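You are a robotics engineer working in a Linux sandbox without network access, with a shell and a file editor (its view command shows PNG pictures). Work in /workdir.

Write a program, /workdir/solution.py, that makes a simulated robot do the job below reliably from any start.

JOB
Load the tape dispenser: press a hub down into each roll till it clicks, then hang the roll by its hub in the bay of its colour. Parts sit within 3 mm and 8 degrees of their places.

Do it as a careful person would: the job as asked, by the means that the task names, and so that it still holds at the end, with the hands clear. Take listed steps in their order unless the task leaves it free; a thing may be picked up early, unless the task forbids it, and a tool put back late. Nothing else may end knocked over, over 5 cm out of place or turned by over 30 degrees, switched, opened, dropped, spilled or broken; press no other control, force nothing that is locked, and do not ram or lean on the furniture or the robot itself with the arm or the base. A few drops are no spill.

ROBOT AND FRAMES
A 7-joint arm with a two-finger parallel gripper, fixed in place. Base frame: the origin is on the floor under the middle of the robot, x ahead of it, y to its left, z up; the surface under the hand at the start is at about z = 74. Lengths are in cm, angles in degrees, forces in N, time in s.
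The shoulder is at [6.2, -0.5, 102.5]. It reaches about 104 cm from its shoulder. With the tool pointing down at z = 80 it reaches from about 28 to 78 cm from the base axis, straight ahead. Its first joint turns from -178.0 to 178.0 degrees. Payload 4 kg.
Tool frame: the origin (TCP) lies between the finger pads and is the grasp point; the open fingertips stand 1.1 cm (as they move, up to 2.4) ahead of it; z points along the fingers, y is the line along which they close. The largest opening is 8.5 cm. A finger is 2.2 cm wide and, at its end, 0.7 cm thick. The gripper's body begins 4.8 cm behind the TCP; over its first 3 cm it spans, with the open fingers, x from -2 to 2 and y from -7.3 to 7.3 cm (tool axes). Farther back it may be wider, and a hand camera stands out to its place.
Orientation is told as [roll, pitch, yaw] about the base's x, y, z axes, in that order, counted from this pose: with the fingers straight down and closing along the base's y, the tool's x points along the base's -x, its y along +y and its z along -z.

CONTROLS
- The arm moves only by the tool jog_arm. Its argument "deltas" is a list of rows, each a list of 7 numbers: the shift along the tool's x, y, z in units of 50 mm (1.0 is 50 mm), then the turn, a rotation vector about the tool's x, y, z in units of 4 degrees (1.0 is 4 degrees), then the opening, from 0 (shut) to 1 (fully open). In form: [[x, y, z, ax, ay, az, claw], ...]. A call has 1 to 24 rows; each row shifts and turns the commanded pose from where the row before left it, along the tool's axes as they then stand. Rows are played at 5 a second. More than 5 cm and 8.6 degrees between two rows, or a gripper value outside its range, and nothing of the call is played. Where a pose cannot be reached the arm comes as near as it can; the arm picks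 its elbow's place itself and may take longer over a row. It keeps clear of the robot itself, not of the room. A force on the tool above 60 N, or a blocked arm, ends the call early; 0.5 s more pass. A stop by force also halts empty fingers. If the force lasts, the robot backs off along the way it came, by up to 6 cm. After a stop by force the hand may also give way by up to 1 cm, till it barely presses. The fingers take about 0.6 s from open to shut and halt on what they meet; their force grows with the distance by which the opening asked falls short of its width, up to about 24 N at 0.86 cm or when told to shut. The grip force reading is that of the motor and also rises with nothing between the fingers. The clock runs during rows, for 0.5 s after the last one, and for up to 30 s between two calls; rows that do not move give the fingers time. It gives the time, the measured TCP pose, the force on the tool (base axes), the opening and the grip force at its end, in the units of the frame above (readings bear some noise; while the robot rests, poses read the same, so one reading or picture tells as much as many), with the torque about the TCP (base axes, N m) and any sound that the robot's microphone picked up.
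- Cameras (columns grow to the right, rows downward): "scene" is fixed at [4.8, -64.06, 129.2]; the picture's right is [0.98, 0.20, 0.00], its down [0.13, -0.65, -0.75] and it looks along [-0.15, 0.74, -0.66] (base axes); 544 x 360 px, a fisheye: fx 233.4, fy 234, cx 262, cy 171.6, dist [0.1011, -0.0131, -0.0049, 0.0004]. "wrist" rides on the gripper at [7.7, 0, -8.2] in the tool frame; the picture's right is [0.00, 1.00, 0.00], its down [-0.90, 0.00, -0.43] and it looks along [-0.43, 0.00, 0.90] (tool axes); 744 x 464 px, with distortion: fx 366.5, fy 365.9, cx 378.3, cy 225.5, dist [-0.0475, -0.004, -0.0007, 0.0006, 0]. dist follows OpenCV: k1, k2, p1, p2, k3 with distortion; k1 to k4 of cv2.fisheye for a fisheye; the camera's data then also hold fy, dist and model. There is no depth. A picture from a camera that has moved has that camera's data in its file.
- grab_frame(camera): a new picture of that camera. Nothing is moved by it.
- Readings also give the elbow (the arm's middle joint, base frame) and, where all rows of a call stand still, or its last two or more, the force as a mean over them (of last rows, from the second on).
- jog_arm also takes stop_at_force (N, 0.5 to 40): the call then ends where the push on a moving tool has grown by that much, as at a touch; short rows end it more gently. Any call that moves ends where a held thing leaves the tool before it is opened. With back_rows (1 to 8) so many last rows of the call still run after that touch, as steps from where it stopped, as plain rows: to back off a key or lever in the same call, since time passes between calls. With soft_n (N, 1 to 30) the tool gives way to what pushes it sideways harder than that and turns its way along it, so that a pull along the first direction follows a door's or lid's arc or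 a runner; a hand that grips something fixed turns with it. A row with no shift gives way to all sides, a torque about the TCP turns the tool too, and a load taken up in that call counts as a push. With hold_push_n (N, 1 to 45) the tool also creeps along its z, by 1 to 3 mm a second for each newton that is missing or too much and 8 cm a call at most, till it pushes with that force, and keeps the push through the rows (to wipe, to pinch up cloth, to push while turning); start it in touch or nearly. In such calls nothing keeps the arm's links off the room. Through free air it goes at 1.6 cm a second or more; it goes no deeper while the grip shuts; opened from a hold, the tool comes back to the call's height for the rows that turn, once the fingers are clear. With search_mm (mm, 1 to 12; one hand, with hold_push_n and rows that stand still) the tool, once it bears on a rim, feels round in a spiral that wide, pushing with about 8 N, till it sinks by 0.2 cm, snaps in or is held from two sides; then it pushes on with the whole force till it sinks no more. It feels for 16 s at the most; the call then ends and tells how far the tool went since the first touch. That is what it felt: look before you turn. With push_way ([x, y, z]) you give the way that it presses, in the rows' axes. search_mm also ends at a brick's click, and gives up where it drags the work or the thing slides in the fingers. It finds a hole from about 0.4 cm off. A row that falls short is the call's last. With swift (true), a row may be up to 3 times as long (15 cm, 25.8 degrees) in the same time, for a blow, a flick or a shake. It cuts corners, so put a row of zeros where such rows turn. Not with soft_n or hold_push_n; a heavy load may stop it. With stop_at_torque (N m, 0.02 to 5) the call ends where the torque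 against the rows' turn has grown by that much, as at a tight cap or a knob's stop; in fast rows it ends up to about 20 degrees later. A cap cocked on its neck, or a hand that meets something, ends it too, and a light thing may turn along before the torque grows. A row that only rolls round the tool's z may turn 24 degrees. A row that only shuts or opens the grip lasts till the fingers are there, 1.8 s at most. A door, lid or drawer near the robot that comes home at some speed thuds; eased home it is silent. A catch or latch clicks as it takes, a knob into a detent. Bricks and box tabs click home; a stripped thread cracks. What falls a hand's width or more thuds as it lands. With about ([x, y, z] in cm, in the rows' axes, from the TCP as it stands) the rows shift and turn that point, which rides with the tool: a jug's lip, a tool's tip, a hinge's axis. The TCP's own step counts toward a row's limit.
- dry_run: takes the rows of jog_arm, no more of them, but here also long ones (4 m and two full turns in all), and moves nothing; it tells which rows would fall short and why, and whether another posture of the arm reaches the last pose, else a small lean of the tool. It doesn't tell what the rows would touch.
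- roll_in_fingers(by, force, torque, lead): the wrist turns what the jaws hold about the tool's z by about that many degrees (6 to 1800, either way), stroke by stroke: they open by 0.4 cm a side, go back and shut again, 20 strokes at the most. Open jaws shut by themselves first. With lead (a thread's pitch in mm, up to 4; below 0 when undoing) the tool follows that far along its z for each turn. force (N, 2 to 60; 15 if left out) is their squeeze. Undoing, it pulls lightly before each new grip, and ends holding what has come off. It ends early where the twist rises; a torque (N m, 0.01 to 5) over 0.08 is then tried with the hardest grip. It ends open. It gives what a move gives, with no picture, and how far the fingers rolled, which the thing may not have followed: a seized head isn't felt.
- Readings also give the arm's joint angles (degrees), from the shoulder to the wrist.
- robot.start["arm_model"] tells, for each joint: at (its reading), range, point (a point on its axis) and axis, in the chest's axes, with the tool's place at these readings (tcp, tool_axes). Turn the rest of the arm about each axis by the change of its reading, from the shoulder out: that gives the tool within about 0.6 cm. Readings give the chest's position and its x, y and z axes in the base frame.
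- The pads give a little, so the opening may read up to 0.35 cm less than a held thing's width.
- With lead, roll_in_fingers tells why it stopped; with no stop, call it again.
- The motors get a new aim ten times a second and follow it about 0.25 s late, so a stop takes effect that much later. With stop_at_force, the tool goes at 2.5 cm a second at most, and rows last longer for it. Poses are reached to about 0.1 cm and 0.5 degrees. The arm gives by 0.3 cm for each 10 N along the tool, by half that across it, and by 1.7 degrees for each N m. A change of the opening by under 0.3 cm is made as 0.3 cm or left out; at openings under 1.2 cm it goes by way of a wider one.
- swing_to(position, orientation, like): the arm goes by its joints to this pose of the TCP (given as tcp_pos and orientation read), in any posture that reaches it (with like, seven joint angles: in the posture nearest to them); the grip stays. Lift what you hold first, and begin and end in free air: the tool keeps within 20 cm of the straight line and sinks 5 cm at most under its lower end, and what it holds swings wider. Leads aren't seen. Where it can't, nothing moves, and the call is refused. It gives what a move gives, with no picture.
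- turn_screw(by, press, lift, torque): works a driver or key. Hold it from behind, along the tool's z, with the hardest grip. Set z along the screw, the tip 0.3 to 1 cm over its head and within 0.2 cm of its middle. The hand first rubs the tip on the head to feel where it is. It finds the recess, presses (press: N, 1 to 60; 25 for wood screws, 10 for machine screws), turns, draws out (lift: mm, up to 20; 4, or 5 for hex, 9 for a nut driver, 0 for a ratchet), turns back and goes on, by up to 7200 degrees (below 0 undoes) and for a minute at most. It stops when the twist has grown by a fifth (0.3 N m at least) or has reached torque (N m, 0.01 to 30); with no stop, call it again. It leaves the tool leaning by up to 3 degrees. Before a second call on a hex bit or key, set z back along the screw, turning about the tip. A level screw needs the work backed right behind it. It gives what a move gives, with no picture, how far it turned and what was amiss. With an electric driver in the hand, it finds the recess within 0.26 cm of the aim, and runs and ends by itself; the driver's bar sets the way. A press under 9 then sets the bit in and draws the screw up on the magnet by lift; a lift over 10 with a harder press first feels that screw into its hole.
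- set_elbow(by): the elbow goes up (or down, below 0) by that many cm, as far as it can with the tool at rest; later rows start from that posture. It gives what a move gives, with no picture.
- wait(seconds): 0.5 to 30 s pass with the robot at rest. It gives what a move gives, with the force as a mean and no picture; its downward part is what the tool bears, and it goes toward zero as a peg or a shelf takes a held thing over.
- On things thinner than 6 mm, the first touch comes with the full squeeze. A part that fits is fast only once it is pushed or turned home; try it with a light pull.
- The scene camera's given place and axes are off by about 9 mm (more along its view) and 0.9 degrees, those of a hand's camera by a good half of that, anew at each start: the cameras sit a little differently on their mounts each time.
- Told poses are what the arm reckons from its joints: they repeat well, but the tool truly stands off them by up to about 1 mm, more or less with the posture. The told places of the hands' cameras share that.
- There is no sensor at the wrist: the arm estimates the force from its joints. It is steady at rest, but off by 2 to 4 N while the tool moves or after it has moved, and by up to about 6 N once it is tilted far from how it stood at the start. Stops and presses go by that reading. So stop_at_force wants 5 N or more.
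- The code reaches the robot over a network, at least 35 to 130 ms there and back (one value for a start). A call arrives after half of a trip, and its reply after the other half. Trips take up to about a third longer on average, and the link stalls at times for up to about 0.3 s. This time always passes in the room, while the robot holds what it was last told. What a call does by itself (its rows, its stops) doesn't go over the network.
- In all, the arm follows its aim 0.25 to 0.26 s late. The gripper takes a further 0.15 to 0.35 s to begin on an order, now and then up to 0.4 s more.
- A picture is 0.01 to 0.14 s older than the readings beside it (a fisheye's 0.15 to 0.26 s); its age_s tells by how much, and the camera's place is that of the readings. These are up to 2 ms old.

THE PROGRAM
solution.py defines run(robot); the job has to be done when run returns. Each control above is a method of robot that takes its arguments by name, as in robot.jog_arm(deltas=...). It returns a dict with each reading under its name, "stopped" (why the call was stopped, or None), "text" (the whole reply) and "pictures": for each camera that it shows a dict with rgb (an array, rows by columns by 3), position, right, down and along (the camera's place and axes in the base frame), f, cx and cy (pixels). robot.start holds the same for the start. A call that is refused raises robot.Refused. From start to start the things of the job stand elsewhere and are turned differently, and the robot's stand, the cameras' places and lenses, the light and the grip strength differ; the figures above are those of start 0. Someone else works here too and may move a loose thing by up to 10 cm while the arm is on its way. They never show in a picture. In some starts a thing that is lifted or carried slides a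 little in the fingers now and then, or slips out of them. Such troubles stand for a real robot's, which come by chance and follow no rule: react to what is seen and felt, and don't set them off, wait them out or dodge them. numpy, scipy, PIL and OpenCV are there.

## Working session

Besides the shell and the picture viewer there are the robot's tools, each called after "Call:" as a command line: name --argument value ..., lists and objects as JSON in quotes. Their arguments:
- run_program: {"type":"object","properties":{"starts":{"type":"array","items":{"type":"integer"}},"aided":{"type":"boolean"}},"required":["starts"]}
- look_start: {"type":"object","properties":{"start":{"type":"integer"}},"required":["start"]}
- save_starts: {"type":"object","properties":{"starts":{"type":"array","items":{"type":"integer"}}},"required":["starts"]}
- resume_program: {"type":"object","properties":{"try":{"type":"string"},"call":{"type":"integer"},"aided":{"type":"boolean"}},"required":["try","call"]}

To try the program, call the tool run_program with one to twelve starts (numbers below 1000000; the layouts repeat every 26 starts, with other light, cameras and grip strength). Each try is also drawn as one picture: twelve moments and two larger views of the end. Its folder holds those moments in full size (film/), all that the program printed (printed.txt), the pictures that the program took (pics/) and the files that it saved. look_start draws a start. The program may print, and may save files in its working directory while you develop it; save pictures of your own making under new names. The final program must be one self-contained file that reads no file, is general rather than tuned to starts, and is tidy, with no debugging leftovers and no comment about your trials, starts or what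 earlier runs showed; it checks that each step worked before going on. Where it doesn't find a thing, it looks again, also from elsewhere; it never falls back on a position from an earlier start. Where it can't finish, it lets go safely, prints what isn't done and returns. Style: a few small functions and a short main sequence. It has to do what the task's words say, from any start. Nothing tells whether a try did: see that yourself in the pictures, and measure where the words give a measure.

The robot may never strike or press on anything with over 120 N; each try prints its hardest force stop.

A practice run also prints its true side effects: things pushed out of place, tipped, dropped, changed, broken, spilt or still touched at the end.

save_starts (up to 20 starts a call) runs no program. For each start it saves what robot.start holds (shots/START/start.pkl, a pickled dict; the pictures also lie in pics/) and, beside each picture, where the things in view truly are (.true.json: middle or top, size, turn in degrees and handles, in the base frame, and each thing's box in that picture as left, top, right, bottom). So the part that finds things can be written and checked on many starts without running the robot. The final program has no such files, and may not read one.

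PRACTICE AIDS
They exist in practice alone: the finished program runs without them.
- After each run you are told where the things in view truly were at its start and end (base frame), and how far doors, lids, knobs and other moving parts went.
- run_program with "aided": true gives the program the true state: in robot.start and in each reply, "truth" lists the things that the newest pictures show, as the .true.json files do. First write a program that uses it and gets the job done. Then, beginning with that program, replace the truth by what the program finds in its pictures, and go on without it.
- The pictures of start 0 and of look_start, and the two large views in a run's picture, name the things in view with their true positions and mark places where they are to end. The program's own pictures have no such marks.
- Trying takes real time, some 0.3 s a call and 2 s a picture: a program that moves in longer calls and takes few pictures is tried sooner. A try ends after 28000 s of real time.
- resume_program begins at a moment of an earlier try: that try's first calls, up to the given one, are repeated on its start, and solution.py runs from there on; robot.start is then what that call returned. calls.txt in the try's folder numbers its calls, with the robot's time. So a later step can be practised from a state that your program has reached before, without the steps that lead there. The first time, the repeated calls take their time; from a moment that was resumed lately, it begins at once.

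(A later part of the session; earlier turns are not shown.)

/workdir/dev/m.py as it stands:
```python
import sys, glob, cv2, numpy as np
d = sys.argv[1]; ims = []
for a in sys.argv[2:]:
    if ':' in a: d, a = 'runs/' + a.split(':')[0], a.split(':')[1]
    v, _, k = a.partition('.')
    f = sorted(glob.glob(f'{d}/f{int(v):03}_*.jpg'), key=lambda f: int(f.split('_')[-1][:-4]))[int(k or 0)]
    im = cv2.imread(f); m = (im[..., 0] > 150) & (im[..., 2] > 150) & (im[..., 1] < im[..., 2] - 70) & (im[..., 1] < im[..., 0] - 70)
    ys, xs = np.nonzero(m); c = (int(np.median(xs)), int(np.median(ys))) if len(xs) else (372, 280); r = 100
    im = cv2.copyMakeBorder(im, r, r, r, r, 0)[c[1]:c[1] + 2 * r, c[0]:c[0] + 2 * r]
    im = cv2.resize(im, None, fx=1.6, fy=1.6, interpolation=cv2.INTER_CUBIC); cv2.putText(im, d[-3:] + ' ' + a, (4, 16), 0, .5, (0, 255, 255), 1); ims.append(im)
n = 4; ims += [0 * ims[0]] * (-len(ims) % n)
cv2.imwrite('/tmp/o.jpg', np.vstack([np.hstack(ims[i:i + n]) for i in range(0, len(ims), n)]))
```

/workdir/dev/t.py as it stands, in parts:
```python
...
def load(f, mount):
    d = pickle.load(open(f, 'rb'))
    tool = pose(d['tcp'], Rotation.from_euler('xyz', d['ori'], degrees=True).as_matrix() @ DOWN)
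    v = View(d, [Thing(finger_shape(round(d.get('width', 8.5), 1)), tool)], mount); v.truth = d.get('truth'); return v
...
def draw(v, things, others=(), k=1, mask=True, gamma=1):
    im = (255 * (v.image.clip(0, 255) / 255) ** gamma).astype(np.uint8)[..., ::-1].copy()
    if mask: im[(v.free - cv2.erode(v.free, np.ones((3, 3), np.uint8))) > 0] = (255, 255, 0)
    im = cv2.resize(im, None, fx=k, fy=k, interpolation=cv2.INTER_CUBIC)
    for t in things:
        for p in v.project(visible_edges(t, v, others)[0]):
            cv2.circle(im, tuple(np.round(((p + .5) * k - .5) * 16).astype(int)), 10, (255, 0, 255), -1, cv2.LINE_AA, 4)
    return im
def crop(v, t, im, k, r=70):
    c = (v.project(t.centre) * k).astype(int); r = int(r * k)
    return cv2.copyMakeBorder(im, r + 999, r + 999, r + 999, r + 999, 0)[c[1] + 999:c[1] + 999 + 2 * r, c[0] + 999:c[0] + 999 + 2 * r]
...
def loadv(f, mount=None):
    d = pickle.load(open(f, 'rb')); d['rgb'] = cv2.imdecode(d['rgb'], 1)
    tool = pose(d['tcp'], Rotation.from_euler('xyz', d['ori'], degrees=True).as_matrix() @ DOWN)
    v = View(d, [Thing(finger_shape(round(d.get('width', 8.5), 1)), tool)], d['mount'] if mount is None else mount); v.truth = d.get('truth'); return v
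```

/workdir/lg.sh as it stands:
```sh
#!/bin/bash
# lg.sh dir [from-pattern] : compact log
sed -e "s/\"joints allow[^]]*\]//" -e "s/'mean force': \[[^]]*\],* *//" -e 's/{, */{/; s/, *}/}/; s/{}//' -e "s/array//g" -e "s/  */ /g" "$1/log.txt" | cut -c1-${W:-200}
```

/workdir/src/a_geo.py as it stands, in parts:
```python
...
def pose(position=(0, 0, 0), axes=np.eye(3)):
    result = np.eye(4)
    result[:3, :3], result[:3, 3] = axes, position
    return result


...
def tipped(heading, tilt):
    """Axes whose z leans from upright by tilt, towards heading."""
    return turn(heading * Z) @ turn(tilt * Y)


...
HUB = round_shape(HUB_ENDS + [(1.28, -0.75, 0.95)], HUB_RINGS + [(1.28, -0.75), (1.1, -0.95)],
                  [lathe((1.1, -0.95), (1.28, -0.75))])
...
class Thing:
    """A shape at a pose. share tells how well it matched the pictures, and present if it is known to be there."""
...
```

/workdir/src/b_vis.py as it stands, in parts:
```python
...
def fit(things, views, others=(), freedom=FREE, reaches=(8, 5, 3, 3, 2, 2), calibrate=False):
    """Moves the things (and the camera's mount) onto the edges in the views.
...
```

Call:
run_program --starts '[141,142,143,144,145,146,147,148,149,150,151,152]' --aided true

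```text
start 141: the program ran to its end; ended at 628 s after 260 calls; force stops 0; side effects: none; picture: runs/019_start141/film.png
truly, at the start (base frame, cm): tape dispenser middle [60.2, 13.2, 77.1], turned -90.0 degrees; cream tape roll middle [61.4, 40.3, 77.1], turned -90.0 degrees; red tape roll middle [52.2, 40.2, 77.1], turned -90.0 degrees; blue tape roll middle [61.4, 31.1, 77.1], turned -90.0 degrees; green tape roll middle [52.2, 31.0, 77.1], turned -90.0 degrees; tape hub middle [53.8, -5.6, 77.2], turned -90.0 degrees; tape hub middle [56.4, -21.5, 75.3], turned -101.0 degrees; tape hub middle [68.8, -2.7, 75.9], turned 24.0 degrees; tape hub middle [65.6, -12.5, 75.9], turned 69.0 degrees
truly, at the end (base frame, cm): tape dispenser middle [60.2, 13.2, 77.1], turned -90.0 degrees; cream tape roll middle [62.0, 21.3, 78.8], turned -180.0 degrees; red tape roll middle [62.0, 15.9, 78.8], turned -179.0 degrees; blue tape roll middle [62.0, 10.6, 78.8], turned -180.0 degrees; green tape roll middle [62.1, 5.1, 78.8], turned -180.0 degrees; tape hub middle [62.1, 5.1, 78.8], turned 1.0 degrees; tape hub middle [62.0, 10.6, 78.8], turned -180.0 degrees; tape hub middle [62.0, 15.9, 78.8], turned 0.0 degrees; hub block middle [57.2, -8.8, 75.3], turned -90.0 degrees; sticky pad middle [56.9, -43.7, 76.2], turned -90.0 degrees; red mini frame middle [66.9, -46.5, 74.7], turned -90.0 degrees; sticky pad middle [56.9, -49.9, 76.2], turned -90.0 degrees; green mini frame middle [77.9, -46.5, 74.7], turned -90.0 degrees; dispenser leaflet middle [82.6, 13.4, 87.9], turned -90.0 degrees; pad rest middle [56.9, -53.0, 75.0], turned -90.0 degrees; green craft board middle [65.0, 13.2, 74.3], turned -90.0 degrees
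All four rolls hang in their bays.

start 142: the program ran to its end; ended at 921 s after 389 calls; force stops 0; side effects: none; picture: runs/019_start142/film.png
truly, at the start (base frame, cm): tape dispenser middle [64.6, 3.5, 77.1], turned -177.0 degrees; cream tape roll middle [66.5, 27.3, 77.1], turned -84.0 degrees; red tape roll middle [57.3, 26.4, 77.1], turned -84.0 degrees; blue tape roll middle [67.4, 18.2, 77.1], turned -84.0 degrees; green tape roll middle [58.2, 17.2, 77.1], turned -84.0 degrees; tape hub middle [58.9, -20.5, 75.9], turned 4.0 degrees; tape hub middle [66.2, -30.3, 75.9], turned -32.0 degrees; tape hub middle [76.2, -21.9, 75.9], turned -46.0 degrees; tape hub middle [74.2, -31.8, 75.3], turned -131.0 degrees; roll block middle [62.4, 22.3, 75.4], turned -84.0 degrees; green craft board middle [72.6, 0.7, 74.3], turned -84.0 degrees
truly, at the end (base frame, cm): tape dispenser middle [64.6, 3.5, 77.1], turned -177.0 degrees; cream tape roll middle [72.8, 2.1, 78.8], turned 93.0 degrees; red tape roll middle [67.4, 1.8, 78.8], turned -87.0 degrees; blue tape roll middle [61.9, 1.5, 78.8], turned 93.0 degrees; green tape roll middle [56.6, 1.3, 78.8], turned 92.0 degrees; tape hub middle [61.9, 1.5, 78.8], turned -87.0 degrees; tape hub middle [56.6, 1.3, 78.8], turned -87.0 degrees; tape hub middle [72.8, 2.1, 78.8], turned 93.0 degrees; tape hub middle [67.4, 1.8, 78.8], turned -87.0 degrees; hub block middle [66.9, -22.0, 75.3], turned -84.0 degrees; green craft board middle [72.6, 0.7, 74.3], turned -84.0 degrees; dispenser leaflet middle [90.1, 2.5, 87.9], turned -84.0 degrees
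Looking again: a thing is not where it should be.
All four rolls hang in their bays.

start 143: the program ran to its end; ended at 750 s after 319 calls; force stops 0; side effects: none; picture: runs/019_start143/film.png
truly, at the start (base frame, cm): tape dispenser middle [70.1, -3.7, 77.1], turned 107.0 degrees; cream tape roll middle [71.3, 25.4, 77.1], turned -87.0 degrees; red tape roll middle [62.1, 24.9, 77.1], turned -87.0 degrees; blue tape roll middle [71.7, 16.2, 77.1], turned -87.0 degrees; green tape roll middle [62.6, 15.7, 77.1], turned -87.0 degrees; tape hub middle [65.8, -20.8, 77.2], turned -87.0 degrees; tape hub middle [64.2, -31.8, 76.2], turned -37.0 degrees; tape hub middle [79.8, -24.3, 75.9], turned 169.0 degrees; tape hub middle [71.8, -31.2, 76.2], turned -51.0 degrees; hub block middle [69.2, -23.9, 75.3], turned -87.0 degrees
truly, at the end (base frame, cm): tape dispenser middle [70.1, -3.7, 77.1], turned 107.0 degrees; cream tape roll middle [70.8, -12.0, 78.8], turned 17.0 degrees; red tape roll middle [69.2, -6.8, 78.8], turned -163.0 degrees; blue tape roll middle [67.6, -1.5, 78.8], turned 17.0 degrees; green tape roll middle [66.1, 3.5, 78.8], turned 17.0 degrees; tape hub middle [67.6, -1.5, 78.8], turned 17.0 degrees; tape hub middle [66.1, 3.5, 78.8], turned -163.0 degrees; tape hub middle [70.8, -12.0, 78.8], turned -163.0 degrees; tape hub middle [69.2, -6.8, 78.8], turned -163.0 degrees; hub block middle [69.2, -23.9, 75.3], turned -87.0 degrees; green craft board middle [76.1, -1.5, 74.3], turned -87.0 degrees; dispenser leaflet middle [93.6, -0.6, 87.9], turned -87.0 degrees
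All four rolls hang in their bays.

start 144: the program ran to its end; ended at 952 s after 378 calls; force stops 0; side effects: none; picture: runs/019_start144/film.png
truly, at the start (base frame, cm): tape dispenser middle [59.7, 4.5, 77.1], turned -1.0 degrees; cream tape roll middle [65.9, 30.4, 77.1], turned -90.0 degrees; red tape roll middle [56.7, 30.5, 77.1], turned -90.0 degrees; blue tape roll middle [65.8, 21.2, 77.1], turned -90.0 degrees; green tape roll middle [56.6, 21.3, 77.1], turned -90.0 degrees; tape hub middle [52.1, -12.5, 75.9], turned 128.0 degrees; tape hub middle [52.8, -24.6, 75.9], turned -101.0 degrees; tape hub middle [64.4, -15.3, 77.2], turned -90.0 degrees; tape hub middle [70.4, -21.0, 75.9], turned 128.0 degrees; green craft board middle [69.2, 3.3, 74.3], turned -90.0 degrees; roll block middle [61.2, 25.9, 75.4], turned -90.0 degrees; hub block middle [61.1, -18.6, 75.3], turned -90.0 degrees; dispenser leaflet middle [86.7, 3.3, 87.9], turned -90.0 degrees
truly, at the end (base frame, cm): tape dispenser middle [59.7, 4.5, 77.1], turned -1.0 degrees; cream tape roll middle [51.6, 6.5, 78.8], turned -91.0 degrees; red tape roll middle [57.0, 6.3, 78.8], turned -91.0 degrees; blue tape roll middle [62.5, 6.2, 78.8], turned 89.0 degrees; green tape roll middle [67.8, 6.1, 78.8], turned 88.0 degrees; tape hub middle [57.0, 6.3, 78.8], turned -91.0 degrees; tape hub middle [62.5, 6.2, 78.8], turned -91.0 degrees; tape hub middle [67.8, 6.1, 78.8], turned 89.0 degrees; hub block middle [61.1, -18.6, 75.3], turned -90.0 degrees; dispenser leaflet middle [86.7, 3.3, 87.9], turned -90.0 degrees; green craft board middle [69.2, 3.3, 74.3], turned -90.0 degrees; sticky pad middle [61.9, -53.7, 76.2], turned -90.0 degrees
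Looking again: the roll block was not found.
Looking again: the roll block was not found.
Looking again: a thing is not where it should be.
All four rolls hang in their bays.

start 145: the program ran to its end; ended at 701 s after 300 calls; force stops 0; side effects: none; picture: runs/019_start145/film.png
truly, at the start (base frame, cm): tape dispenser middle [69.4, 14.4, 77.1], turned -83.0 degrees; cream tape roll middle [68.7, 41.9, 77.1], turned -89.0 degrees; red tape roll middle [59.5, 41.7, 77.1], turned -89.0 degrees; blue tape roll middle [68.9, 32.7, 77.1], turned -89.0 degrees; green tape roll middle [59.7, 32.5, 77.1], turned -89.0 degrees; tape hub middle [54.0, -3.4, 75.9], turned 160.0 degrees; tape hub middle [54.3, -14.8, 75.9], turned -39.0 degrees; tape hub middle [73.0, -5.1, 76.2], turned 19.0 degrees; tape hub middle [68.8, -14.9, 76.2], turned -42.0 degrees; roll block middle [64.2, 37.2, 75.4], turned -89.0 degrees
truly, at the end (base frame, cm): tape dispenser middle [69.4, 14.4, 77.1], turned -83.0 degrees; cream tape roll middle [70.2, 22.7, 78.8], turned -173.0 degrees; red tape roll middle [70.8, 17.3, 78.8], turned -173.0 degrees; blue tape roll middle [71.6, 11.9, 78.8], turned 7.0 degrees; green tape roll middle [72.3, 6.7, 78.8], turned -173.0 degrees; tape hub middle [70.2, 22.7, 78.8], turned 7.0 degrees; tape hub middle [71.6, 11.9, 78.8], turned -173.0 degrees; tape hub middle [72.3, 6.7, 78.8], turned -173.0 degrees; tape hub middle [70.8, 17.3, 78.8], turned 7.0 degrees; hub block middle [65.2, -7.3, 75.3], turned -89.0 degrees; sticky pad middle [61.9, -48.7, 76.2], turned -90.0 degrees; red mini frame middle [71.9, -51.5, 74.7], turned -90.0 degrees; sticky pad middle [61.9, -54.9, 76.2], turned -90.0 degrees
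All four rolls hang in their bays.

start 146: the program ran to its end; ended at 843 s after 352 calls; force stops 0; side effects: none; picture: runs/019_start146/film.png
truly, at the start (base frame, cm): tape dispenser middle [66.4, 0.0, 77.1], turned -87.0 degrees; cream tape roll middle [66.4, 27.1, 77.1], turned -87.0 degrees; red tape roll middle [57.2, 26.7, 77.1], turned -87.0 degrees; blue tape roll middle [66.9, 17.9, 77.1], turned -87.0 degrees; green tape roll middle [57.7, 17.5, 77.1], turned -87.0 degrees; tape hub middle [52.1, -23.1, 75.9], turned 105.0 degrees; tape hub middle [54.0, -29.8, 75.9], turned -115.0 degrees; tape hub middle [62.8, -14.3, 76.0], turned 90.0 degrees; tape hub middle [65.3, -35.5, 75.3], turned 42.0 degrees; roll block middle [62.0, 22.3, 75.4], turned -87.0 degrees; green craft board middle [71.2, 0.2, 74.3], turned -87.0 degrees; hub block middle [64.3, -22.1, 75.3], turned -87.0 degrees; dispenser leaflet middle [88.7, 1.1, 87.9], turned -87.0 degrees
truly, at the end (base frame, cm): tape dispenser middle [66.3, -0.1, 77.1], turned -87.0 degrees; cream tape roll middle [67.7, 8.1, 78.8], turned -177.0 degrees; red tape roll middle [68.0, 2.7, 78.8], turned -177.0 degrees; blue tape roll middle [68.3, -2.8, 78.8], turned -177.0 degrees; green tape roll middle [68.5, -8.1, 78.8], turned 3.0 degrees; tape hub middle [67.7, 8.1, 78.8], turned -177.0 degrees; tape hub middle [68.0, 2.7, 78.8], turned 3.0 degrees; tape hub middle [68.3, -2.8, 78.8], turned 3.0 degrees; tape hub middle [68.5, -8.1, 78.8], turned 3.0 degrees; hub block middle [64.3, -22.1, 75.3], turned -87.0 degrees; green craft board middle [71.2, 0.2, 74.3], turned -87.0 degrees; dispenser leaflet middle [88.7, 1.1, 87.9], turned -87.0 degrees
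Looking again: a thing is not where it should be.
All four rolls hang in their bays.

start 147: the program ran to its end; ended at 751 s after 312 calls; force stops 0; side effects: none; picture: runs/019_start147/film.png
truly, at the start (base frame, cm): tape dispenser middle [64.1, 5.4, 77.1], turned -6.0 degrees; cream tape roll middle [69.6, 34.5, 77.1], turned -90.0 degrees; red tape roll middle [60.4, 34.5, 77.1], turned -90.0 degrees; blue tape roll middle [69.7, 25.3, 77.1], turned -90.0 degrees; green tape roll middle [60.5, 25.3, 77.1], turned -90.0 degrees; tape hub middle [61.9, -11.3, 77.2], turned -90.0 degrees; tape hub middle [54.2, -33.3, 75.4], turned -114.0 degrees; tape hub middle [76.9, -15.5, 75.9], turned 84.0 degrees; tape hub middle [70.3, -22.2, 76.0], turned -44.0 degrees; hub block middle [65.2, -14.6, 75.3], turned -90.0 degrees; green craft board middle [73.1, 7.4, 74.3], turned -90.0 degrees; roll block middle [65.1, 29.9, 75.4], turned -90.0 degrees
truly, at the end (base frame, cm): tape dispenser middle [64.1, 5.4, 77.1], turned -6.0 degrees; cream tape roll middle [56.3, 8.0, 78.8], turned -96.0 degrees; red tape roll middle [61.6, 7.5, 78.8], turned 84.0 degrees; blue tape roll middle [67.0, 6.9, 78.8], turned -96.0 degrees; green tape roll middle [72.4, 6.4, 78.8], turned -96.0 degrees; tape hub middle [67.0, 6.9, 78.8], turned -96.0 degrees; tape hub middle [72.4, 6.4, 78.8], turned -96.0 degrees; tape hub middle [61.6, 7.5, 78.8], turned -96.0 degrees; tape hub middle [56.3, 8.0, 78.8], turned -96.0 degrees; hub block middle [65.2, -14.6, 75.3], turned -90.0 degrees; green craft board middle [73.1, 7.4, 74.3], turned -90.0 degrees; dispenser leaflet middle [90.7, 7.4, 87.9], turned -90.0 degrees
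All four rolls hang in their bays.

start 148: the program ran to its end; ended at 1128 s after 467 calls; force stops 0; side effects: none; picture: runs/019_start148/film.png
truly, at the start (base frame, cm): tape dispenser middle [65.4, 2.2, 77.1], turned 61.0 degrees; cream tape roll middle [67.0, 30.2, 77.1], turned -91.0 degrees; red tape roll middle [57.8, 30.3, 77.1], turned -91.0 degrees; blue tape roll middle [66.9, 21.0, 77.1], turned -91.0 degrees; green tape roll middle [57.7, 21.1, 77.1], turned -91.0 degrees; tape hub middle [53.8, -19.8, 75.9], turned 176.0 degrees; tape hub middle [59.7, -26.3, 76.2], turned -55.0 degrees; tape hub middle [70.4, -15.6, 75.9], turned 121.0 degrees; tape hub middle [69.7, -22.3, 76.2], turned -20.0 degrees; hub block middle [61.8, -18.9, 75.3], turned -91.0 degrees; green craft board middle [70.0, 3.0, 74.3], turned -91.0 degrees
truly, at the end (base frame, cm): tape dispenser middle [65.4, 2.2, 77.1], turned 61.0 degrees; cream tape roll middle [59.9, -4.0, 78.8], turned 151.0 degrees; red tape roll middle [62.5, 0.7, 78.8], turned 151.0 degrees; blue tape roll middle [65.2, 5.4, 78.8], turned -29.0 degrees; green tape roll middle [67.8, 10.2, 78.8], turned -29.0 degrees; tape hub middle [65.2, 5.4, 78.8], turned -29.0 degrees; tape hub middle [67.8, 10.2, 78.8], turned 151.0 degrees; tape hub middle [62.5, 0.7, 78.8], turned 151.0 degrees; hub block middle [61.8, -18.9, 75.3], turned -91.0 degrees; dispenser leaflet middle [87.6, 2.8, 87.9], turned -91.0 degrees; green craft board middle [70.1, 3.0, 74.3], turned -91.0 degrees
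Looking again: a thing is not where it should be.
Looking again: a part could not be put in its place.
All four rolls hang in their bays.

start 149: the program ran to its end; ended at 691 s after 298 calls; force stops 0; side effects: none; picture: runs/019_start149/film.png
truly, at the start (base frame, cm): tape dispenser middle [64.2, 16.4, 77.1], turned -97.0 degrees; cream tape roll middle [62.2, 42.3, 77.1], turned -89.0 degrees; red tape roll middle [53.0, 42.2, 77.1], turned -89.0 degrees; blue tape roll middle [62.4, 33.2, 77.1], turned -89.0 degrees; green tape roll middle [53.2, 33.0, 77.1], turned -89.0 degrees; tape hub middle [55.2, -3.6, 77.2], turned -89.0 degrees; tape hub middle [51.3, -11.7, 76.2], turned -124.0 degrees; tape hub middle [68.9, -3.4, 75.9], turned -127.0 degrees; tape hub middle [60.9, -14.7, 75.9], turned -11.0 degrees; hub block middle [58.6, -6.8, 75.3], turned -89.0 degrees; green craft board middle [66.2, 15.3, 74.3], turned -89.0 degrees
truly, at the end (base frame, cm): tape dispenser middle [64.2, 16.4, 77.1], turned -97.0 degrees; cream tape roll middle [66.9, 24.2, 78.8], turned 173.0 degrees; red tape roll middle [66.3, 18.9, 78.8], turned 173.0 degrees; blue tape roll middle [65.7, 13.6, 78.8], turned 173.0 degrees; green tape roll middle [65.0, 8.2, 78.8], turned -7.0 degrees; tape hub middle [66.3, 18.9, 78.8], turned -7.0 degrees; tape hub middle [65.0, 8.2, 78.8], turned 173.0 degrees; tape hub middle [66.9, 24.2, 78.8], turned -7.0 degrees; tape hub middle [65.7, 13.6, 78.8], turned 173.0 degrees; hub block middle [58.6, -6.8, 75.3], turned -89.0 degrees; sticky pad middle [56.9, -48.7, 76.2], turned -90.0 degrees; red mini frame middle [66.9, -51.5, 74.7], turned -90.0 degrees; sticky pad middle [56.9, -54.9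, 76.2], turned -90.0 degrees; green mini frame middle [77.9, -51.5, 74.7], turned -90.0 degrees
All four rolls hang in their bays.

start 150: the program ran to its end; ended at 803 s after 360 calls; force stops 0; side effects: none; picture: runs/019_start150/film.png
truly, at the start (base frame, cm): tape dispenser middle [63.9, 2.1, 77.1], turned -90.0 degrees; cream tape roll middle [65.5, 29.2, 77.1], turned -90.0 degrees; red tape roll middle [56.3, 29.3, 77.1], turned -90.0 degrees; blue tape roll middle [65.5, 20.0, 77.1], turned -90.0 degrees; green tape roll middle [56.3, 20.1, 77.1], turned -90.0 degrees; tape hub middle [57.3, -16.5, 77.2], turned -90.0 degrees; tape hub middle [57.2, -23.1, 77.2], turned -90.0 degrees; tape hub middle [61.7, -11.3, 75.9], turned 127.0 degrees; tape hub middle [71.8, -19.2, 75.9], turned -67.0 degrees; roll block middle [60.9, 24.6, 75.4], turned -90.0 degrees
truly, at the end (base frame, cm): tape dispenser middle [63.9, 2.1, 77.1], turned -90.0 degrees; cream tape roll middle [65.8, 10.1, 78.8], turned 0.0 degrees; red tape roll middle [65.8, 4.8, 78.8], turned 179.0 degrees; blue tape roll middle [65.7, -0.6, 78.8], turned 179.0 degrees; green tape roll middle [65.6, -6.0, 78.8], turned 179.0 degrees; tape hub middle [65.8, 4.8, 78.8], turned 180.0 degrees; tape hub middle [65.8, 10.1, 78.8], turned 0.0 degrees; tape hub middle [65.7, -0.6, 78.8], turned 179.0 degrees; hub block middle [60.5, -19.9, 75.3], turned -90.0 degrees; dispenser leaflet middle [86.3, 1.9, 87.9], turned -90.0 degrees; green craft board middle [68.7, 2.1, 74.3], turned -90.0 degrees
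Looking again: the thing is not in the fingers.
Looking again: a thing is not where it should be.
Looking again: the thing is not in the fingers.
All four rolls hang in their bays.

start 151: the program ran to its end; ended at 753 s after 324 calls; force stops 0; side effects: none; picture: runs/019_start151/film.png
truly, at the start (base frame, cm): tape dispenser middle [70.5, 13.1, 77.1], turned -90.0 degrees; cream tape roll middle [71.8, 40.2, 77.1], turned -90.0 degrees; red tape roll middle [62.6, 40.2, 77.1], turned -90.0 degrees; blue tape roll middle [71.9, 31.0, 77.1], turned -90.0 degrees; green tape roll middle [62.7, 31.0, 77.1], turned -90.0 degrees; tape hub middle [60.1, -14.5, 76.2], turned -127.0 degrees; tape hub middle [59.2, -19.3, 75.3], turned 20.0 degrees; tape hub middle [69.6, -0.1, 75.9], turned 117.0 degrees; tape hub middle [71.2, -25.5, 75.3], turned -25.0 degrees
truly, at the end (base frame, cm): tape dispenser middle [70.5, 13.1, 77.1], turned -90.0 degrees; cream tape roll middle [72.3, 21.2, 78.8], turned -180.0 degrees; red tape roll middle [72.3, 15.8, 78.8], turned -180.0 degrees; blue tape roll middle [72.4, 10.5, 78.8], turned -180.0 degrees; green tape roll middle [72.3, 5.1, 78.8], turned -180.0 degrees; tape hub middle [72.3, 15.8, 78.8], turned -180.0 degrees; tape hub middle [72.3, 5.1, 78.8], turned -180.0 degrees; tape hub middle [72.3, 21.2, 78.8], turned 0.0 degrees; tape hub middle [72.4, 10.5, 78.8], turned -180.0 degrees; hub block middle [67.5, -8.9, 75.3], turned -90.0 degrees; sticky pad middle [66.9, -48.7, 76.2], turned -90.0 degrees; sticky pad middle [66.9, -54.9, 76.2], turned -90.0 degrees; red mini frame middle [76.9, -51.5, 74.7], turned -90.0 degrees
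All four rolls hang in their bays.

start 152: the program ran to its end; ended at 831 s after 362 calls; force stops 0; side effects: none; picture: runs/019_start152/film.png
truly, at the start (base frame, cm): tape dispenser middle [67.9, 6.3, 77.1], turned 167.0 degrees; cream tape roll middle [73.7, 28.9, 77.1], turned -91.0 degrees; red tape roll middle [64.5, 29.1, 77.1], turned -91.0 degrees; blue tape roll middle [73.5, 19.7, 77.1], turned -91.0 degrees; green tape roll middle [64.3, 19.9, 77.1], turned -91.0 degrees; tape hub middle [60.1, -11.4, 75.9], turned 170.0 degrees; tape hub middle [58.1, -27.1, 75.9], turned -106.0 degrees; tape hub middle [76.0, -17.4, 75.9], turned -120.0 degrees; tape hub middle [75.3, -24.8, 76.3], turned 26.0 degrees; roll block middle [69.0, 24.4, 75.4], turned -91.0 degrees
truly, at the end (base frame, cm): tape dispenser middle [67.9, 6.3, 77.1], turned 167.0 degrees; cream tape roll middle [75.5, 2.7, 78.8], turned 77.0 degrees; red tape roll middle [70.1, 4.0, 78.8], turned 77.0 degrees; blue tape roll middle [64.8, 5.1, 78.8], turned 77.0 degrees; green tape roll middle [59.6, 6.3, 78.8], turned 77.0 degrees; tape hub middle [70.1, 4.0, 78.8], turned -103.0 degrees; tape hub middle [64.8, 5.1, 78.8], turned 77.0 degrees; tape hub middle [75.5, 2.7, 78.8], turned 77.0 degrees; tape hub middle [59.6, 6.3, 78.8], turned 77.0 degrees; hub block middle [68.0, -20.1, 75.3], turned -91.0 degrees; green craft board middle [76.5, 1.7, 74.3], turned -91.0 degrees; dispenser leaflet middle [94.1, 1.3, 87.9], turned -91.0 degrees
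Looking again: the fingers did not close on the part.
All four rolls hang in their bays.
```

```bash
cd /workdir; for s in 142 144 146 148 150 152; do echo "== $s"; W=175 ./lg.sh runs/019_start$s | grep -v " off " | grep -B5 SETBACK; done
```

```text
== 142
[614] > take
[616] #251 jog 2 [64.65, 1.76, 90.23] F [-0.8, 0.2, 1.0] w 7.12 
[620] look 59 #253 [34. 68. 2. 38. 35. 92. 63.]
[620] fit LOADED_ROLL view 59 share 0.36 [67.3 17.84 77.16] [0. 0. 1.] moved [-0.11 -0.3 0. ] 0.0 ('err', ([ 0.1 , -0.16, -0.24]))
[620] fit LOADED_ROLL view 59 share 0.48 [67.25 18. 77.37] [0.02 0.03 1. ] moved [-0.16 -0.14 0.21] 2.0 ('err', ([ 0.05, 0. , -0.03]))
[620] SETBACK a thing is not where it should be
== 144
[15] look 2 #8 [ 41. 28. -1. 73. 17. 62. -48.]
[17] look 3 #10 [ 37. 28. -1. 83. 31. 44. -55.]
[21] look 4 #12 [ 7. 16. 0. 102. 9. 26. -14.]
[25] look 5 #14 [-28. 22. -1. 94. -28. 35. 46.]
[25] fit ROLL_BLOCK view 5 share 0.28 [55.27 26.3 74.6 ] [-0. 0. 1.] moved [-5.93 -0.1 0. ] 0.0 ('err', ([-1.43, -4.2 , -2.5 ]))
[25] SETBACK the roll block was not found
--
[36] look 8 #21 [ 41. 28. -2. 75. 18. 61. -49.]
[38] look 9 #23 [ 37. 29. -0. 81. 31. 44. -55.]
[42] look 10 #25 [ 6. 17. -0. 100. 8. 28. -12.]
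[46] look 11 #27 [-27. 22. -1. 92. -26. 36. 44.]
[46] fit ROLL_BLOCK view 11 share 0.30 [61.26 25.8 74.6 ] [ 0. -0. 1.] moved [ 0.06 -0.6 -0. ] 0.0 ('err', ([-4.54, 4.6 , -2.5 ]))
[46] SETBACK the roll block was not found
--
[682] > take
[707] #275 jog 2 [54.32, 5.9, 90.22] F [1.0, 2.4, 1.7] w 6.94 
[712] look 65 #277 [ 12. 66. 1. 33. -16. 94. -51.]
[712] fit LOADED_ROLL view 65 share 0.21 [65.55 20.58 77.17] [0. 0. 1.] moved [-0.24 -0.33 0. ] 0.0 ('err', ([ 0.05, -0.12, 0.07]))
[712] fit LOADED_ROLL view 65 share 0.29 [65.85 20.4 77.55] [0. 0.05 1. ] moved [ 0.06 -0.51 0.38] 3.0 ('err', ([ 0.35, -0.3 , 0.45]))
[712] SETBACK a thing is not where it should be
== 146
[716] > take
[719] #293 jog 2 [65.5, -2.53, 90.24] F [0.8, 2.5, 1.0] w 7.13 
[722] look 66 #295 [ 27. 42. 0. 112. -12. -24. 6.]
[722] fit LOADED_ROLL view 66 share 0.23 [66.19 26.85 77.16] [0. 0. 1.] moved [-0.14 -0.3 0. ] 0.0 ('err', ([0.19, 0.05, 0.06]))
[722] fit LOADED_ROLL view 66 share 0.19 [66.17 27.2 77.3 ] [-0.04 -0.12 0.99] moved [-0.15 0.05 0.14] 7.1 ('err', ([0.17, 0.4 , 0.2 ]))
[722] SETBACK a thing is not where it should be
== 148
[638] look 62 #263 [ 54. 64. 2. 71. 59. 89. -139.]
[638] fit HUB view 62 share 0.86 [57.82 21.03 85.46] [-0. -0. 1.] moved [ 0.15 -0.12 -0.12] 0.0 ('err', ([ 0.02, 0.13, -0.04]))
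[638] held HUB view 62 seen 88/88/111 share 0.86 shift [-0.06 -0.06 0.25] 0.8 ('err', ([ 0.03, 0.1 , -0.06]))
[638] fit ROLL view 62 share 0.28 [57.81 20.98 77.15] [ 0. -0. 1.] moved [ 0.09 -0.18 -0. ] 0.0 ('err', ([-2.49, -1.22, 0.05]))
[638] fit ROLL view 62 share 0.31 [57.84 21.04 76.62] [-0.02 -0. 1. ] moved [ 0.11 -0.13 -0.53] 0.9 ('err', ([-2.46, -1.16, -0.48]))
[638] SETBACK a thing is not where it should be
--
[707] look 71 #288 [-40. 33. -43. 121. 60. 20. -45.]
[709] look 72 #290 [-27. 32. -42. 123. 68. 24. -66.]
[711] look 73 #292 [ 1. 28. -21. 122. 55. 19. -66.]
[711] fit HUB view 73 share 0.84 [54.16 3.31 76.05] [ 0.7 -0.69 0.16] moved [ 0.01 0.07 -0.03] 12.1 ('err', ([0.16, 0.11, 0.15]))
[711] < deliver 1.0
[711] SETBACK a part could not be put in its place
== 150
[258] #105 jog 2 [54.63, -0.93, 77.66] F [1.1, 0.3, 1.3] w 3.04 
[260] #106 jog 9 [54.61, -0.96, 84.75] F [1.1, 1.2, -2.8] w 3.04 
[260] > set_down
[260] > deliver
[263] #107 swi 0 [51.42, 1.03, 88.98] F [1.2, -0.7, -4.2] w 2.04 {'stopped': 'the held thing left the tool; the commanded pose is now the measured one', 'heard': 'thud'}
[263] SETBACK the thing is not in the fingers
--
[554] > take
[556] #236 jog 2 [62.98, -5.75, 90.26] F [0.9, -1.1, 0.5] w 7.12 
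[561] look 56 #239 [54. 56. 0. 73. 50. 74. 50.]
[561] fit LOADED_ROLL view 56 share 0.28 [55.94 29.34 77.16] [-0. 0. 1.] moved [-0.36 -0.04 -0. ] 0.0 ('err', ([0.04, 0.14, 0.06]))
[561] fit LOADED_ROLL view 56 share 0.41 [56.07 29.03 76.96] [0.02 0.03 1. ] moved [-0.24 -0.34 -0.2 ] 1.8 ('err', ([ 0.17, -0.17, -0.14]))
[561] SETBACK a thing is not where it should be
--
[695] #305 jog 8 12 [64.38, 28.69, 81.88] F [0.1, 0.5, 2.6] w 7.05 
[700] #306 jog 22 8 [64.4, 28.68, 78.81] F [1.2, -1.0, 4.1] w 7.05 
[700] < lower 0.09
[702] #307 jog 2 [64.39, 28.67, 78.8] F [1.0, -1.1, 3.4] w 5.53 
[704] #308 jog 9 [64.37, 28.59, 84.44] F [2.1, -0.6, 2.9] w 4.52 {'stopped': 'stopped in row 8: the held thing left the tool; the commanded pose is now the measured one'}
[704] SETBACK the thing is not in the fingers
== 152
[422] #180 jog 8 12 [75.64, -24.42, 81.39] F [2.3, -0.6, -0.2] w 3.59 
[427] #181 jog 22 8 [75.58, -24.56, 78.33] F [1.5, 0.4, 0.0] w 3.59 
[427] < lower 0.11
[429] #182 jog 2 [75.57, -24.56, 78.33] F [1.5, 0.4, 0.2] w 3.04 
[430] #183 jog 2 [75.57, -24.56, 78.33] F [1.3, 0.6, 0.0] w 3.65 
[430] SETBACK the fingers did not close on the part
```

```bash
cd /workdir; python - <<'E'
import pickle,glob
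last=None
for f in sorted(glob.glob('runs/019_start148/v*.pk')):
    d=pickle.load(open(f,'rb'))
    for t in d['truth']:
        if t['name']=='green tape roll' and t['centre']!=last: last=t['centre']; print(f[-7:],last,t['tilt'],d['tcp'])
E
W=170 ./lg.sh runs/019_start148 | grep -v " off " | grep -B42 "view 62 share 0.86" | head -46 | cut -c1-130
```

```text
v000.pk [57.7, 21.1, 77.1] 0 [55.45, -20.01, 104.39]
v050.pk [60.4, 22.3, 77.1] 0 [58.13, 13.53, 84.73]
v055.pk [60.3, 22.2, 77.1] 0 [61.43, -28.64, 85.01]
v087.pk [57.7, 21.0, 84.3] 0 [57.87, 21.35, 85.87]
v088.pk [57.6, 21.0, 80.3] 0 [57.82, 21.39, 81.79]
v089.pk [57.6, 21.0, 77.2] 0 [57.81, 21.39, 78.79]
v090.pk [57.7, 21.0, 77.1] 0 [55.32, 1.86, 84.73]
v093.pk [57.7, 20.9, 77.1] 0 [57.25, 22.18, 80.54]
v095.pk [57.3, 20.9, 77.1] 0 [57.55, 21.87, 85.65]
v096.pk [67.8, 10.4, 85.6] 90 [67.1, 8.88, 86.53]
v097.pk [67.7, 10.2, 81.7] 90 [66.99, 8.72, 82.58]
v098.pk [67.8, 10.2, 78.8] 90 [65.11, 9.86, 90.29]
[574] #233 jog 22 8 [61.38, -28.58, 78.13] F [-1.7, -0.5, 0.1] w 1.76 
[574] < lower 0.12
[575] #234 jog 2 [61.38, -28.57, 78.15] F [-1.6, -0.5, 0.4] w 0.79 
[578] #235 jog 9 [61.36, -28.62, 85.16] F [-1.6, -0.2, -2.7] w 0.79 
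[578] > set_down
[578] > deliver
[582] look 56 #237 [ 3. 30. -1. 106. 2. 35. -6.]
[582] held HUB view 56 seen 22/22/126 share 0.00 shift [0. 0. 0.] 0.0 ('err', ([0.01, 0.03, 0.14]))
[582] > seat
[582] > lower_held 0.3
[584] #238 jog 8 12 [53.46, 3.28, 81.43] F [-0.8, 0.7, 0.4] w 0.79 
[584] look 57 #239 [ 4. 35. -1. 108. 2. 28. -6.]
[584] held HUB view 57 seen 22/22/126 share 0.00 shift [0. 0. 0.] 0.0 ('err', ([0.05, 0.09, 0.14]))
[585] #240 jog 1 [53.47, 3.27, 81.09] F [-0.7, -0.4, 0.4] w 0.79 
[590] #241 jog 21 8 [53.5, 3.31, 78.49] F [-2.2, 0.5, 6.8] w 0.79 
[590] < lower_held 0.4
[590] < seat 1.0
[592] #242 jog 2 [53.48, 3.31, 78.51] F [-0.6, 0.8, 0.8] w 1.96 
[592] > back_off
[594] #243 jog 7 [53.49, 3.29, 85.16] F [-0.7, 0.8, -2.0] w 1.96 
[596] #244 jog 2 [53.5, 3.29, 85.18] F [-0.8, 0.9, -2.0] w 8.51 
[601] look 58 #247 [-42. 30. -43. 126. 64. 17. -48.]
[603] look 59 #249 [-27. 29. -42. 128. 74. 22. -72.]
[605] look 60 #251 [-12. 30. -42. 126. 75. 28. -86.]
[605] fit HUB view 60 share 0.83 [51.2 3.16 76.01] [ 0.99 -0.03 0.16] moved [ 0.05 0.03 -0.08] 1.4 ('err', ([0.1 , 0.16, 0.11]))
[605] < deliver 1.0
[605] < transfer 1.0
[605] > transfer
[605] move w3.1 merit 2.8 lean 70 [57.72 21.16 78.65]
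[605] > take
[612] #252 jog 2 [47.8, 11.06, 85.13] F [-1.4, -0.5, -0.9] w 4.36 
[618] look 61 #256 [ 5. 42. -0. 85. 2. 64. -9.]
[618] fit HUB view 61 share 0.87 [51.27 3.15 76.01] [ 0.99 -0.03 0.16] moved [ 0.07 -0.02 0. ] 0.1 ('err', ([0.17, 0.15, 0.11]))
[618] > lower
[621] #257 jog 8 12 [53.16, 3.41, 81.04] F [-2.2, 0.5, 1.6] w 4.36 
[626] #258 jog 22 8 [53.23, 3.19, 77.94] F [-1.3, 0.9, 1.0] w 4.36 
[626] < lower 0.13
[627] #259 jog 2 [53.24, 3.22, 77.95] F [-1.2, 1.2, 1.3] w 3.08 
[630] #260 jog 9 [53.21, 3.18, 84.93] F [-2.5, 1.4, -2.3] w 3.08 
[630] > set_down
[630] > deliver
[638] look 62 #263 [ 54. 64. 2. 71. 59. 89. -139.]
[638] fit HUB view 62 share 0.86 [57.82 21.03 85.46] [-0. -0. 1.] moved [ 0.15 -0.12 -0.12] 0.0 ('err', ([ 0.02, 0.13, -0.04]))
```

```bash
cd /workdir; W=170 ./lg.sh runs/019_start152 | grep -v " off " | grep -B13 -A0 "SETBACK" | head -10 | cut -c1-150;  W=170 ./lg.sh runs/019_start152 | grep -v " off " | grep -A60 "SETBACK" | grep -E "fit HUB|move|> |survey \[" | head -14| cut -c1-150;  W=170 ./lg.sh runs/019_start144 | grep -E "fit (ROLL_B|MAT)" | head -5
```

```text
[409] < press_home 1.0
[409] > transfer
[409] move w2.6 merit 3.7 lean -60 [57.38 -3.88 75.98]
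[409] > take
[417] #177 jog 2 [73.69, 19.92, 88.44] F [1.1, -0.1, -2.3] w 3.59 
[420] look 43 #179 [-20. 53. 0. 65. -4. 38. 15.]
[420] fit HUB view 43 share 0.49 [ 75.34 -24.66 76.26] [-0.99 0.11 0.1 ] moved [-0.08 0.12 -0. ] 2.2 ('err', ([0.04, 0.04, 0.06]))
[420] > lower
[422] #180 jog 8 12 [75.64, -24.42, 81.39] F [2.3, -0.6, -0.2] w 3.59 
[427] #181 jog 22 8 [75.58, -24.56, 78.33] F [1.5, 0.4, 0.0] w 3.59 
[430] > back_off
[433] > survey
[478] fit HUB view 52 share 0.81 [ 75.33 -24.69 76.4 ] [ 0.99 -0.12 -0.12] moved [ 0.01 0.07 -0.17] 3.8 ('err', ([0.03, 0.01, 0.2 ]))
[478] survey [([75.3, -24.7, 76.4], 96, 0.81)]
[478] > transfer
[478] move w3.1 merit 3.7 lean 110 [57.39 -3.86 75.99]
[478] > take
[492] fit HUB view 53 share 0.79 [ 75.43 -24.65 76.4 ] [ 0.99 -0.12 -0.12] moved [0.1 0.04 0. ] 0.1 ('err', ([0.13, 0.05, 0.2 ]))
[492] > lower
[503] > set_down
[503] > deliver
[511] fit HUB view 54 share 0.70 [57.27 -3.83 82.89] [ 0.7 -0.7 0.15] moved [-0.05 -0.01 -0.15] 0.0 ('err', ([-0.03, -0.03, 0.19]))
[511] > seat
[511] > lower_held 0.3
[25] fit ROLL_BLOCK view 5 share 0.28 [55.27 26.3 74.6 ] [-0. 0. 1.] moved [-5.93 -0.1 0. ] 0.0 ('err', ([-1.43, -4.2 , -2.5 ]))
[46] fit ROLL_BLOCK view 11 share 0.30 [61.26 25.8 74.6 ] [ 0. -0. 1.] moved [ 0.06 -0.6 -0. ] 0.0 ('err', ([-4.54, 4.6 , -2.5 ]))
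[66] fit ROLL_BLOCK view 17 share 0.40 [61.24 26.65 74.61] [-0. 0. 1.] moved [0.04 0.25 0.01] 0.0 ('err', ([ 4.54, -3.85, -2.49]))
[93] fit MAT view 17 share 0.60 [69.09 3.31 74. ] [ 0. -0. 1.] moved [-0.11 -0.09 -0. ] 0.0 ('err', ([-0.11, 0.01, -0.3 ]))
[235] fit ROLL_BLOCK view 35 share 0.62 [61.22 25.73 74.62] [0. 0. 1.] moved [ 0.01 -0.07 0. ] 0.0 ('err', ([ 0.02, -0.17, -0.78]))
```

```bash
cd /workdir; python - <<'E'
import pickle,glob
for f in sorted(glob.glob('runs/019_start148/v*.pk'))[36:52]:
    d=pickle.load(open(f,'rb'))
    print(f[-7:],d['tcp'],d['ori'],[(t['centre'],t['tilt']) for t in d['truth'] if t['name'] in('green tape roll',)])
E
W=170 ./lg.sh runs/019_start152 | grep -E "fit HUB view|survey \[" | head -6;  python dev/m.py runs/019_start152 43
```

```text
v036.pk [55.69, 0.86, 85.14] [-0.2, 22.1, -170.9] [([57.7, 21.1, 77.1], 0)]
v037.pk [54.4, 8.81, 85.14] [-0.1, 21.9, -170.9] [([57.7, 21.1, 77.1], 0)]
v038.pk [53.08, 16.64, 85.14] [0.1, 21.8, -170.7] [([57.7, 21.1, 77.1], 0)]
v039.pk [58.71, 9.34, 84.76] [2.1, -10.9, 178.8] [([57.7, 21.1, 77.1], 0)]
v040.pk [65.54, 20.26, 87.44] [-0.6, 70.0, -150.4] [([57.7, 21.1, 77.1], 0)]
v041.pk [65.68, 20.28, 83.67] [-1.9, 68.1, -151.5] [([57.7, 21.1, 77.1], 0)]
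v042.pk [65.66, 20.28, 80.46] [-3.0, 67.9, -152.6] [([57.7, 21.1, 77.1], 0)]
v043.pk [67.15, 21.19, 88.01] [0.1, 10.0, -159.9] [([57.7, 21.1, 77.1], 0)]
v044.pk [71.24, -22.85, 85.0] [-1.3, 5.2, 166.2] [([57.7, 21.1, 77.1], 0)]
v045.pk [57.97, 12.94, 85.07] [-0.4, 19.2, -135.3] [([57.7, 21.1, 77.1], 0)]
v046.pk [58.07, 12.91, 81.02] [-0.4, 19.1, -134.8] [([57.7, 21.1, 77.1], 0)]
v047.pk [56.12, 3.8, 85.17] [-0.2, 22.0, -167.8] [([57.7, 21.1, 77.1], 0)]
v048.pk [54.46, 11.6, 85.17] [0.0, 21.7, -167.8] [([57.7, 21.1, 77.1], 0)]
v049.pk [52.85, 19.41, 85.13] [-0.2, 21.9, -168.1] [([57.7, 21.1, 77.1], 0)]
v050.pk [58.13, 13.53, 84.73] [0.3, -11.5, -133.4] [([60.4, 22.3, 77.1], 0)]
v051.pk [56.89, 29.02, 87.46] [0.1, 70.1, -120.1] [([60.4, 22.3, 77.1], 0)]
[90] fit HUB view 12 share 0.83 [ 60.09 -11.45 75.99] [0.07 0.99 0.15] moved [ 0.02 0.02 -0.21] 0.5 ('err', ([-0.01, -0.05, 0.09]))
[101] fit HUB view 15 share 0.86 [ 76.08 -17.37 76. ] [-0.35 0.92 0.15] moved [ 0.07 0.07 -0.17] 0.1 ('err', ([0.08, 0.03, 0.1 ]))
[114] fit HUB view 18 share 0.82 [ 58.19 -27.1 76.09] [0.91 0.39 0.16] moved [ 0.03 0. -0.11] 1.1 ('err', ([ 0.09, -0. , 0.19]))
[125] fit HUB view 21 share 0.51 [ 75.42 -24.78 76.26] [-0.98 0.15 0.1 ] moved [-0.02 -0.05 0.05] 163.9 ('err', ([ 0.12, 0.02, -0.04]))
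[125] survey [([60.1, -11.4, 76.0], 81, 0.83), ([76.1, -17.4, 76.0], 81, 0.86), ([58.2, -27.1, 76.1], 80, 0.82), ([75.4, -24.8, 76.3], 84, 0.51)]
[140] fit HUB view 22 share 0.80 [ 60.11 -11.36 75.99] [0.07 0.99 0.15] moved [ 0.02 0.09 -0. ] 0.0 ('err', ([0.01, 0.04, 0.09]))
```

```bash
cd /workdir; W=170 ./lg.sh runs/019_start148 | grep -A12 "look 49 " | cut -c1-150; grep -n -E "^2(0[5-9]|1[0-3]) " runs/019_start148/calls.txt; python - <<'E'
exec(open('dev/t.py').read())
vs=[loadv(f'runs/019_start152/v{i:03}.pk') for i in (19,20,21)]
h=[t for t in vs[1].truth if t['name']=='tape hub' and t['centre'][1]<-24 and t['centre'][0]>70][0]; print(h)
t=Thing(HUB,pose((75.33,-24.69,76.4),tipped(-7,97))); fit([t],vs); print(t.share,t.centre,t.axis)
cv2.imwrite('/tmp/o.jpg',np.vstack([np.hstack([crop(v,t,draw(v,ts,k=2.5,mask=False),2.5,55) for v in vs]) for ts in ([],[t])]))
E
```

```text
[467] look 49 #195 [ 10. 32. -20. 113. 47. 22. -57.]
[467] fit HUB view 49 share 0.83 [57.1 12.34 75.92] [0.68 0.72 0.15] moved [ 0.01 -0.02 -0.16] 1.1 ('err', ([0.1 , 0.04, 0.02]))
[467] < deliver 1.0
[467] < transfer 1.0
[467] > transfer
[467] move w3.1 merit 3.2 lean 70 [57.81 30.38 78.65]
[467] move w3.1 merit 3.0 lean 70 [57.72 21.16 78.65]
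[467] > take
[474] #196 jog 2 [52.83, 19.42, 85.13] F [0.1, -0.9, -1.1] w 4.29 
[480] look 50 #199 [18. 49. -0. 70. 6. 71. 26.]
[480] fit HUB view 50 share 0.82 [57.08 12.41 75.92] [0.68 0.72 0.15] moved [-0.02 0.07 0. ] 0.2 ('err', ([0.08, 0.11, 0.02]))
[480] > lower
[482] #200 jog 8 12 [58.16, 13.54, 81.01] F [0.0, 0.5, 0.7] w 4.29 
205:205 496.2 s swing_to
206:206 499.6 s swing_to
207:207 501.5 s swing_to
208:208 501.6 s grab_frame
209:209 504.2 s jog_arm
210:210 504.3 s grab_frame
211:211 505.3 s jog_arm
212:212 510.1 s jog_arm
213:213 510.1 s grab_frame
{'name': 'tape hub', 'centre': [75.3, -24.8, 76.3], 'size': [3.1, 3.1, 4.5], 'yaw': 26.0, 'tilt': 96, 'foot_top_z': [74.4, 78.1]}
0.7490272373540856 [ 75.348 -24.765  76.264] [ 0.982 -0.152 -0.11 ]
```

View /tmp/o.jpg

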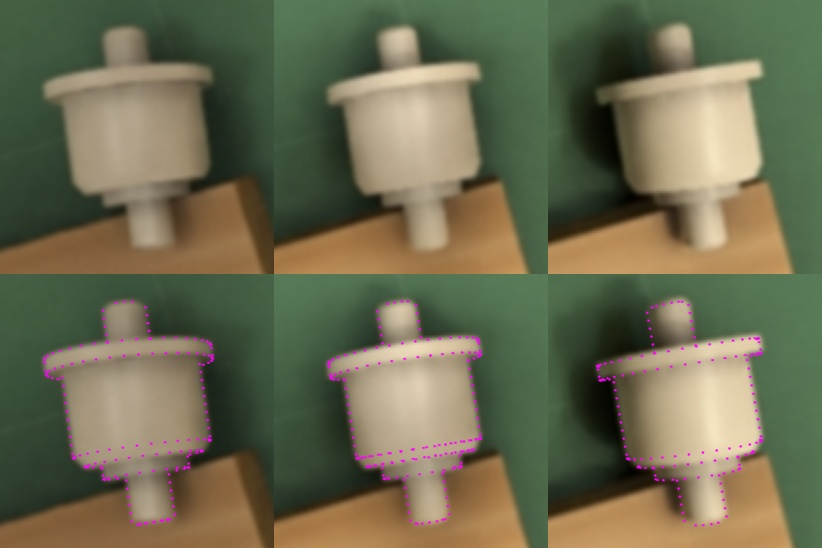

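```bash
cd /workdir; cat > solution.py <<'E'
def run(robot):
    s = robot.start; print(s['time'], s['tcp_pos'], s['orientation'], s['joint angles'])
    for cam in ('wrist', 'scene'):
        r = robot.grab_frame(camera=cam); print(cam, [(t['name'], t['centre']) for t in r['truth'] if 'green tape' in t['name']])
E
sed -n '194,200p' runs/019_start148/calls.txt
```

```text
194 466.6 s swing_to
195 466.7 s grab_frame
196 473.9 s jog_arm
197 478.6 s swing_to
198 479.9 s swing_to
199 480.0 s grab_frame
200 482.3 s jog_arm
```

Call:
resume_program --try "019_start148" --call 197 --aided true

```text
start 148: the program ran to its end; ended at 479 s after 2 calls; force stops 0; side effects: none; picture: runs/020_start148/film.png
truly, at the start (base frame, cm): tape dispenser middle [65.4, 2.2, 77.1], turned 61.0 degrees; cream tape roll middle [67.0, 30.2, 77.1], turned -91.0 degrees; red tape roll middle [57.8, 30.3, 77.1], turned -91.0 degrees; blue tape roll middle [66.9, 21.0, 77.1], turned -91.0 degrees; green tape roll middle [57.7, 21.1, 77.1], turned -91.0 degrees; tape hub middle [53.8, -19.8, 75.9], turned 176.0 degrees; tape hub middle [59.7, -26.3, 76.2], turned -55.0 degrees; tape hub middle [70.4, -15.6, 75.9], turned 121.0 degrees; tape hub middle [69.7, -22.3, 76.2], turned -20.0 degrees; hub block middle [61.8, -18.9, 75.3], turned -91.0 degrees; green craft board middle [70.0, 3.0, 74.3], turned -91.0 degrees
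truly, at the end (base frame, cm): tape dispenser middle [65.4, 2.2, 77.1], turned 61.0 degrees; red tape roll middle [57.7, 30.3, 77.1], turned -91.0 degrees; blue tape roll middle [66.8, 20.9, 77.1], turned -91.0 degrees; green tape roll middle [60.4, 22.3, 77.1], turned -90.0 degrees; tape hub middle [59.6, -26.3, 76.2], turned -71.0 degrees; tape hub middle [57.0, 12.3, 75.9], turned 176.0 degrees; roll block middle [62.3, 25.6, 75.4], turned -91.0 degrees; green craft board middle [70.0, 3.0, 74.3], turned -91.0 degrees; dispenser leaflet middle [87.6, 2.8, 87.9], turned -91.0 degrees; hub block middle [61.8, -18.9, 75.3], turned -91.0 degrees; yellow t-shirt middle [70.3, 53.0, 77.5], its own corners (two of the hem, then the upper outer ends) [[62.2, 53.5, 74.2], [69.8, 55.3, 74.1], [71.9, 43.2, 74.1], [64.2, 60.3, 74.3]], the middle of its top edge [79.4, 47.8, 74.2], 17% lying open
478.6 [60.02, 11.91, 86.25] [8.3, -8.1, -139.3] [16.9, 45.5, -2.6, 74.0, 13.8, 65.7, 16.2]
wrist [('green tape roll', [60.4, 22.3, 77.1])]
scene [('green tape roll', [60.4, 22.3, 77.1])]
```

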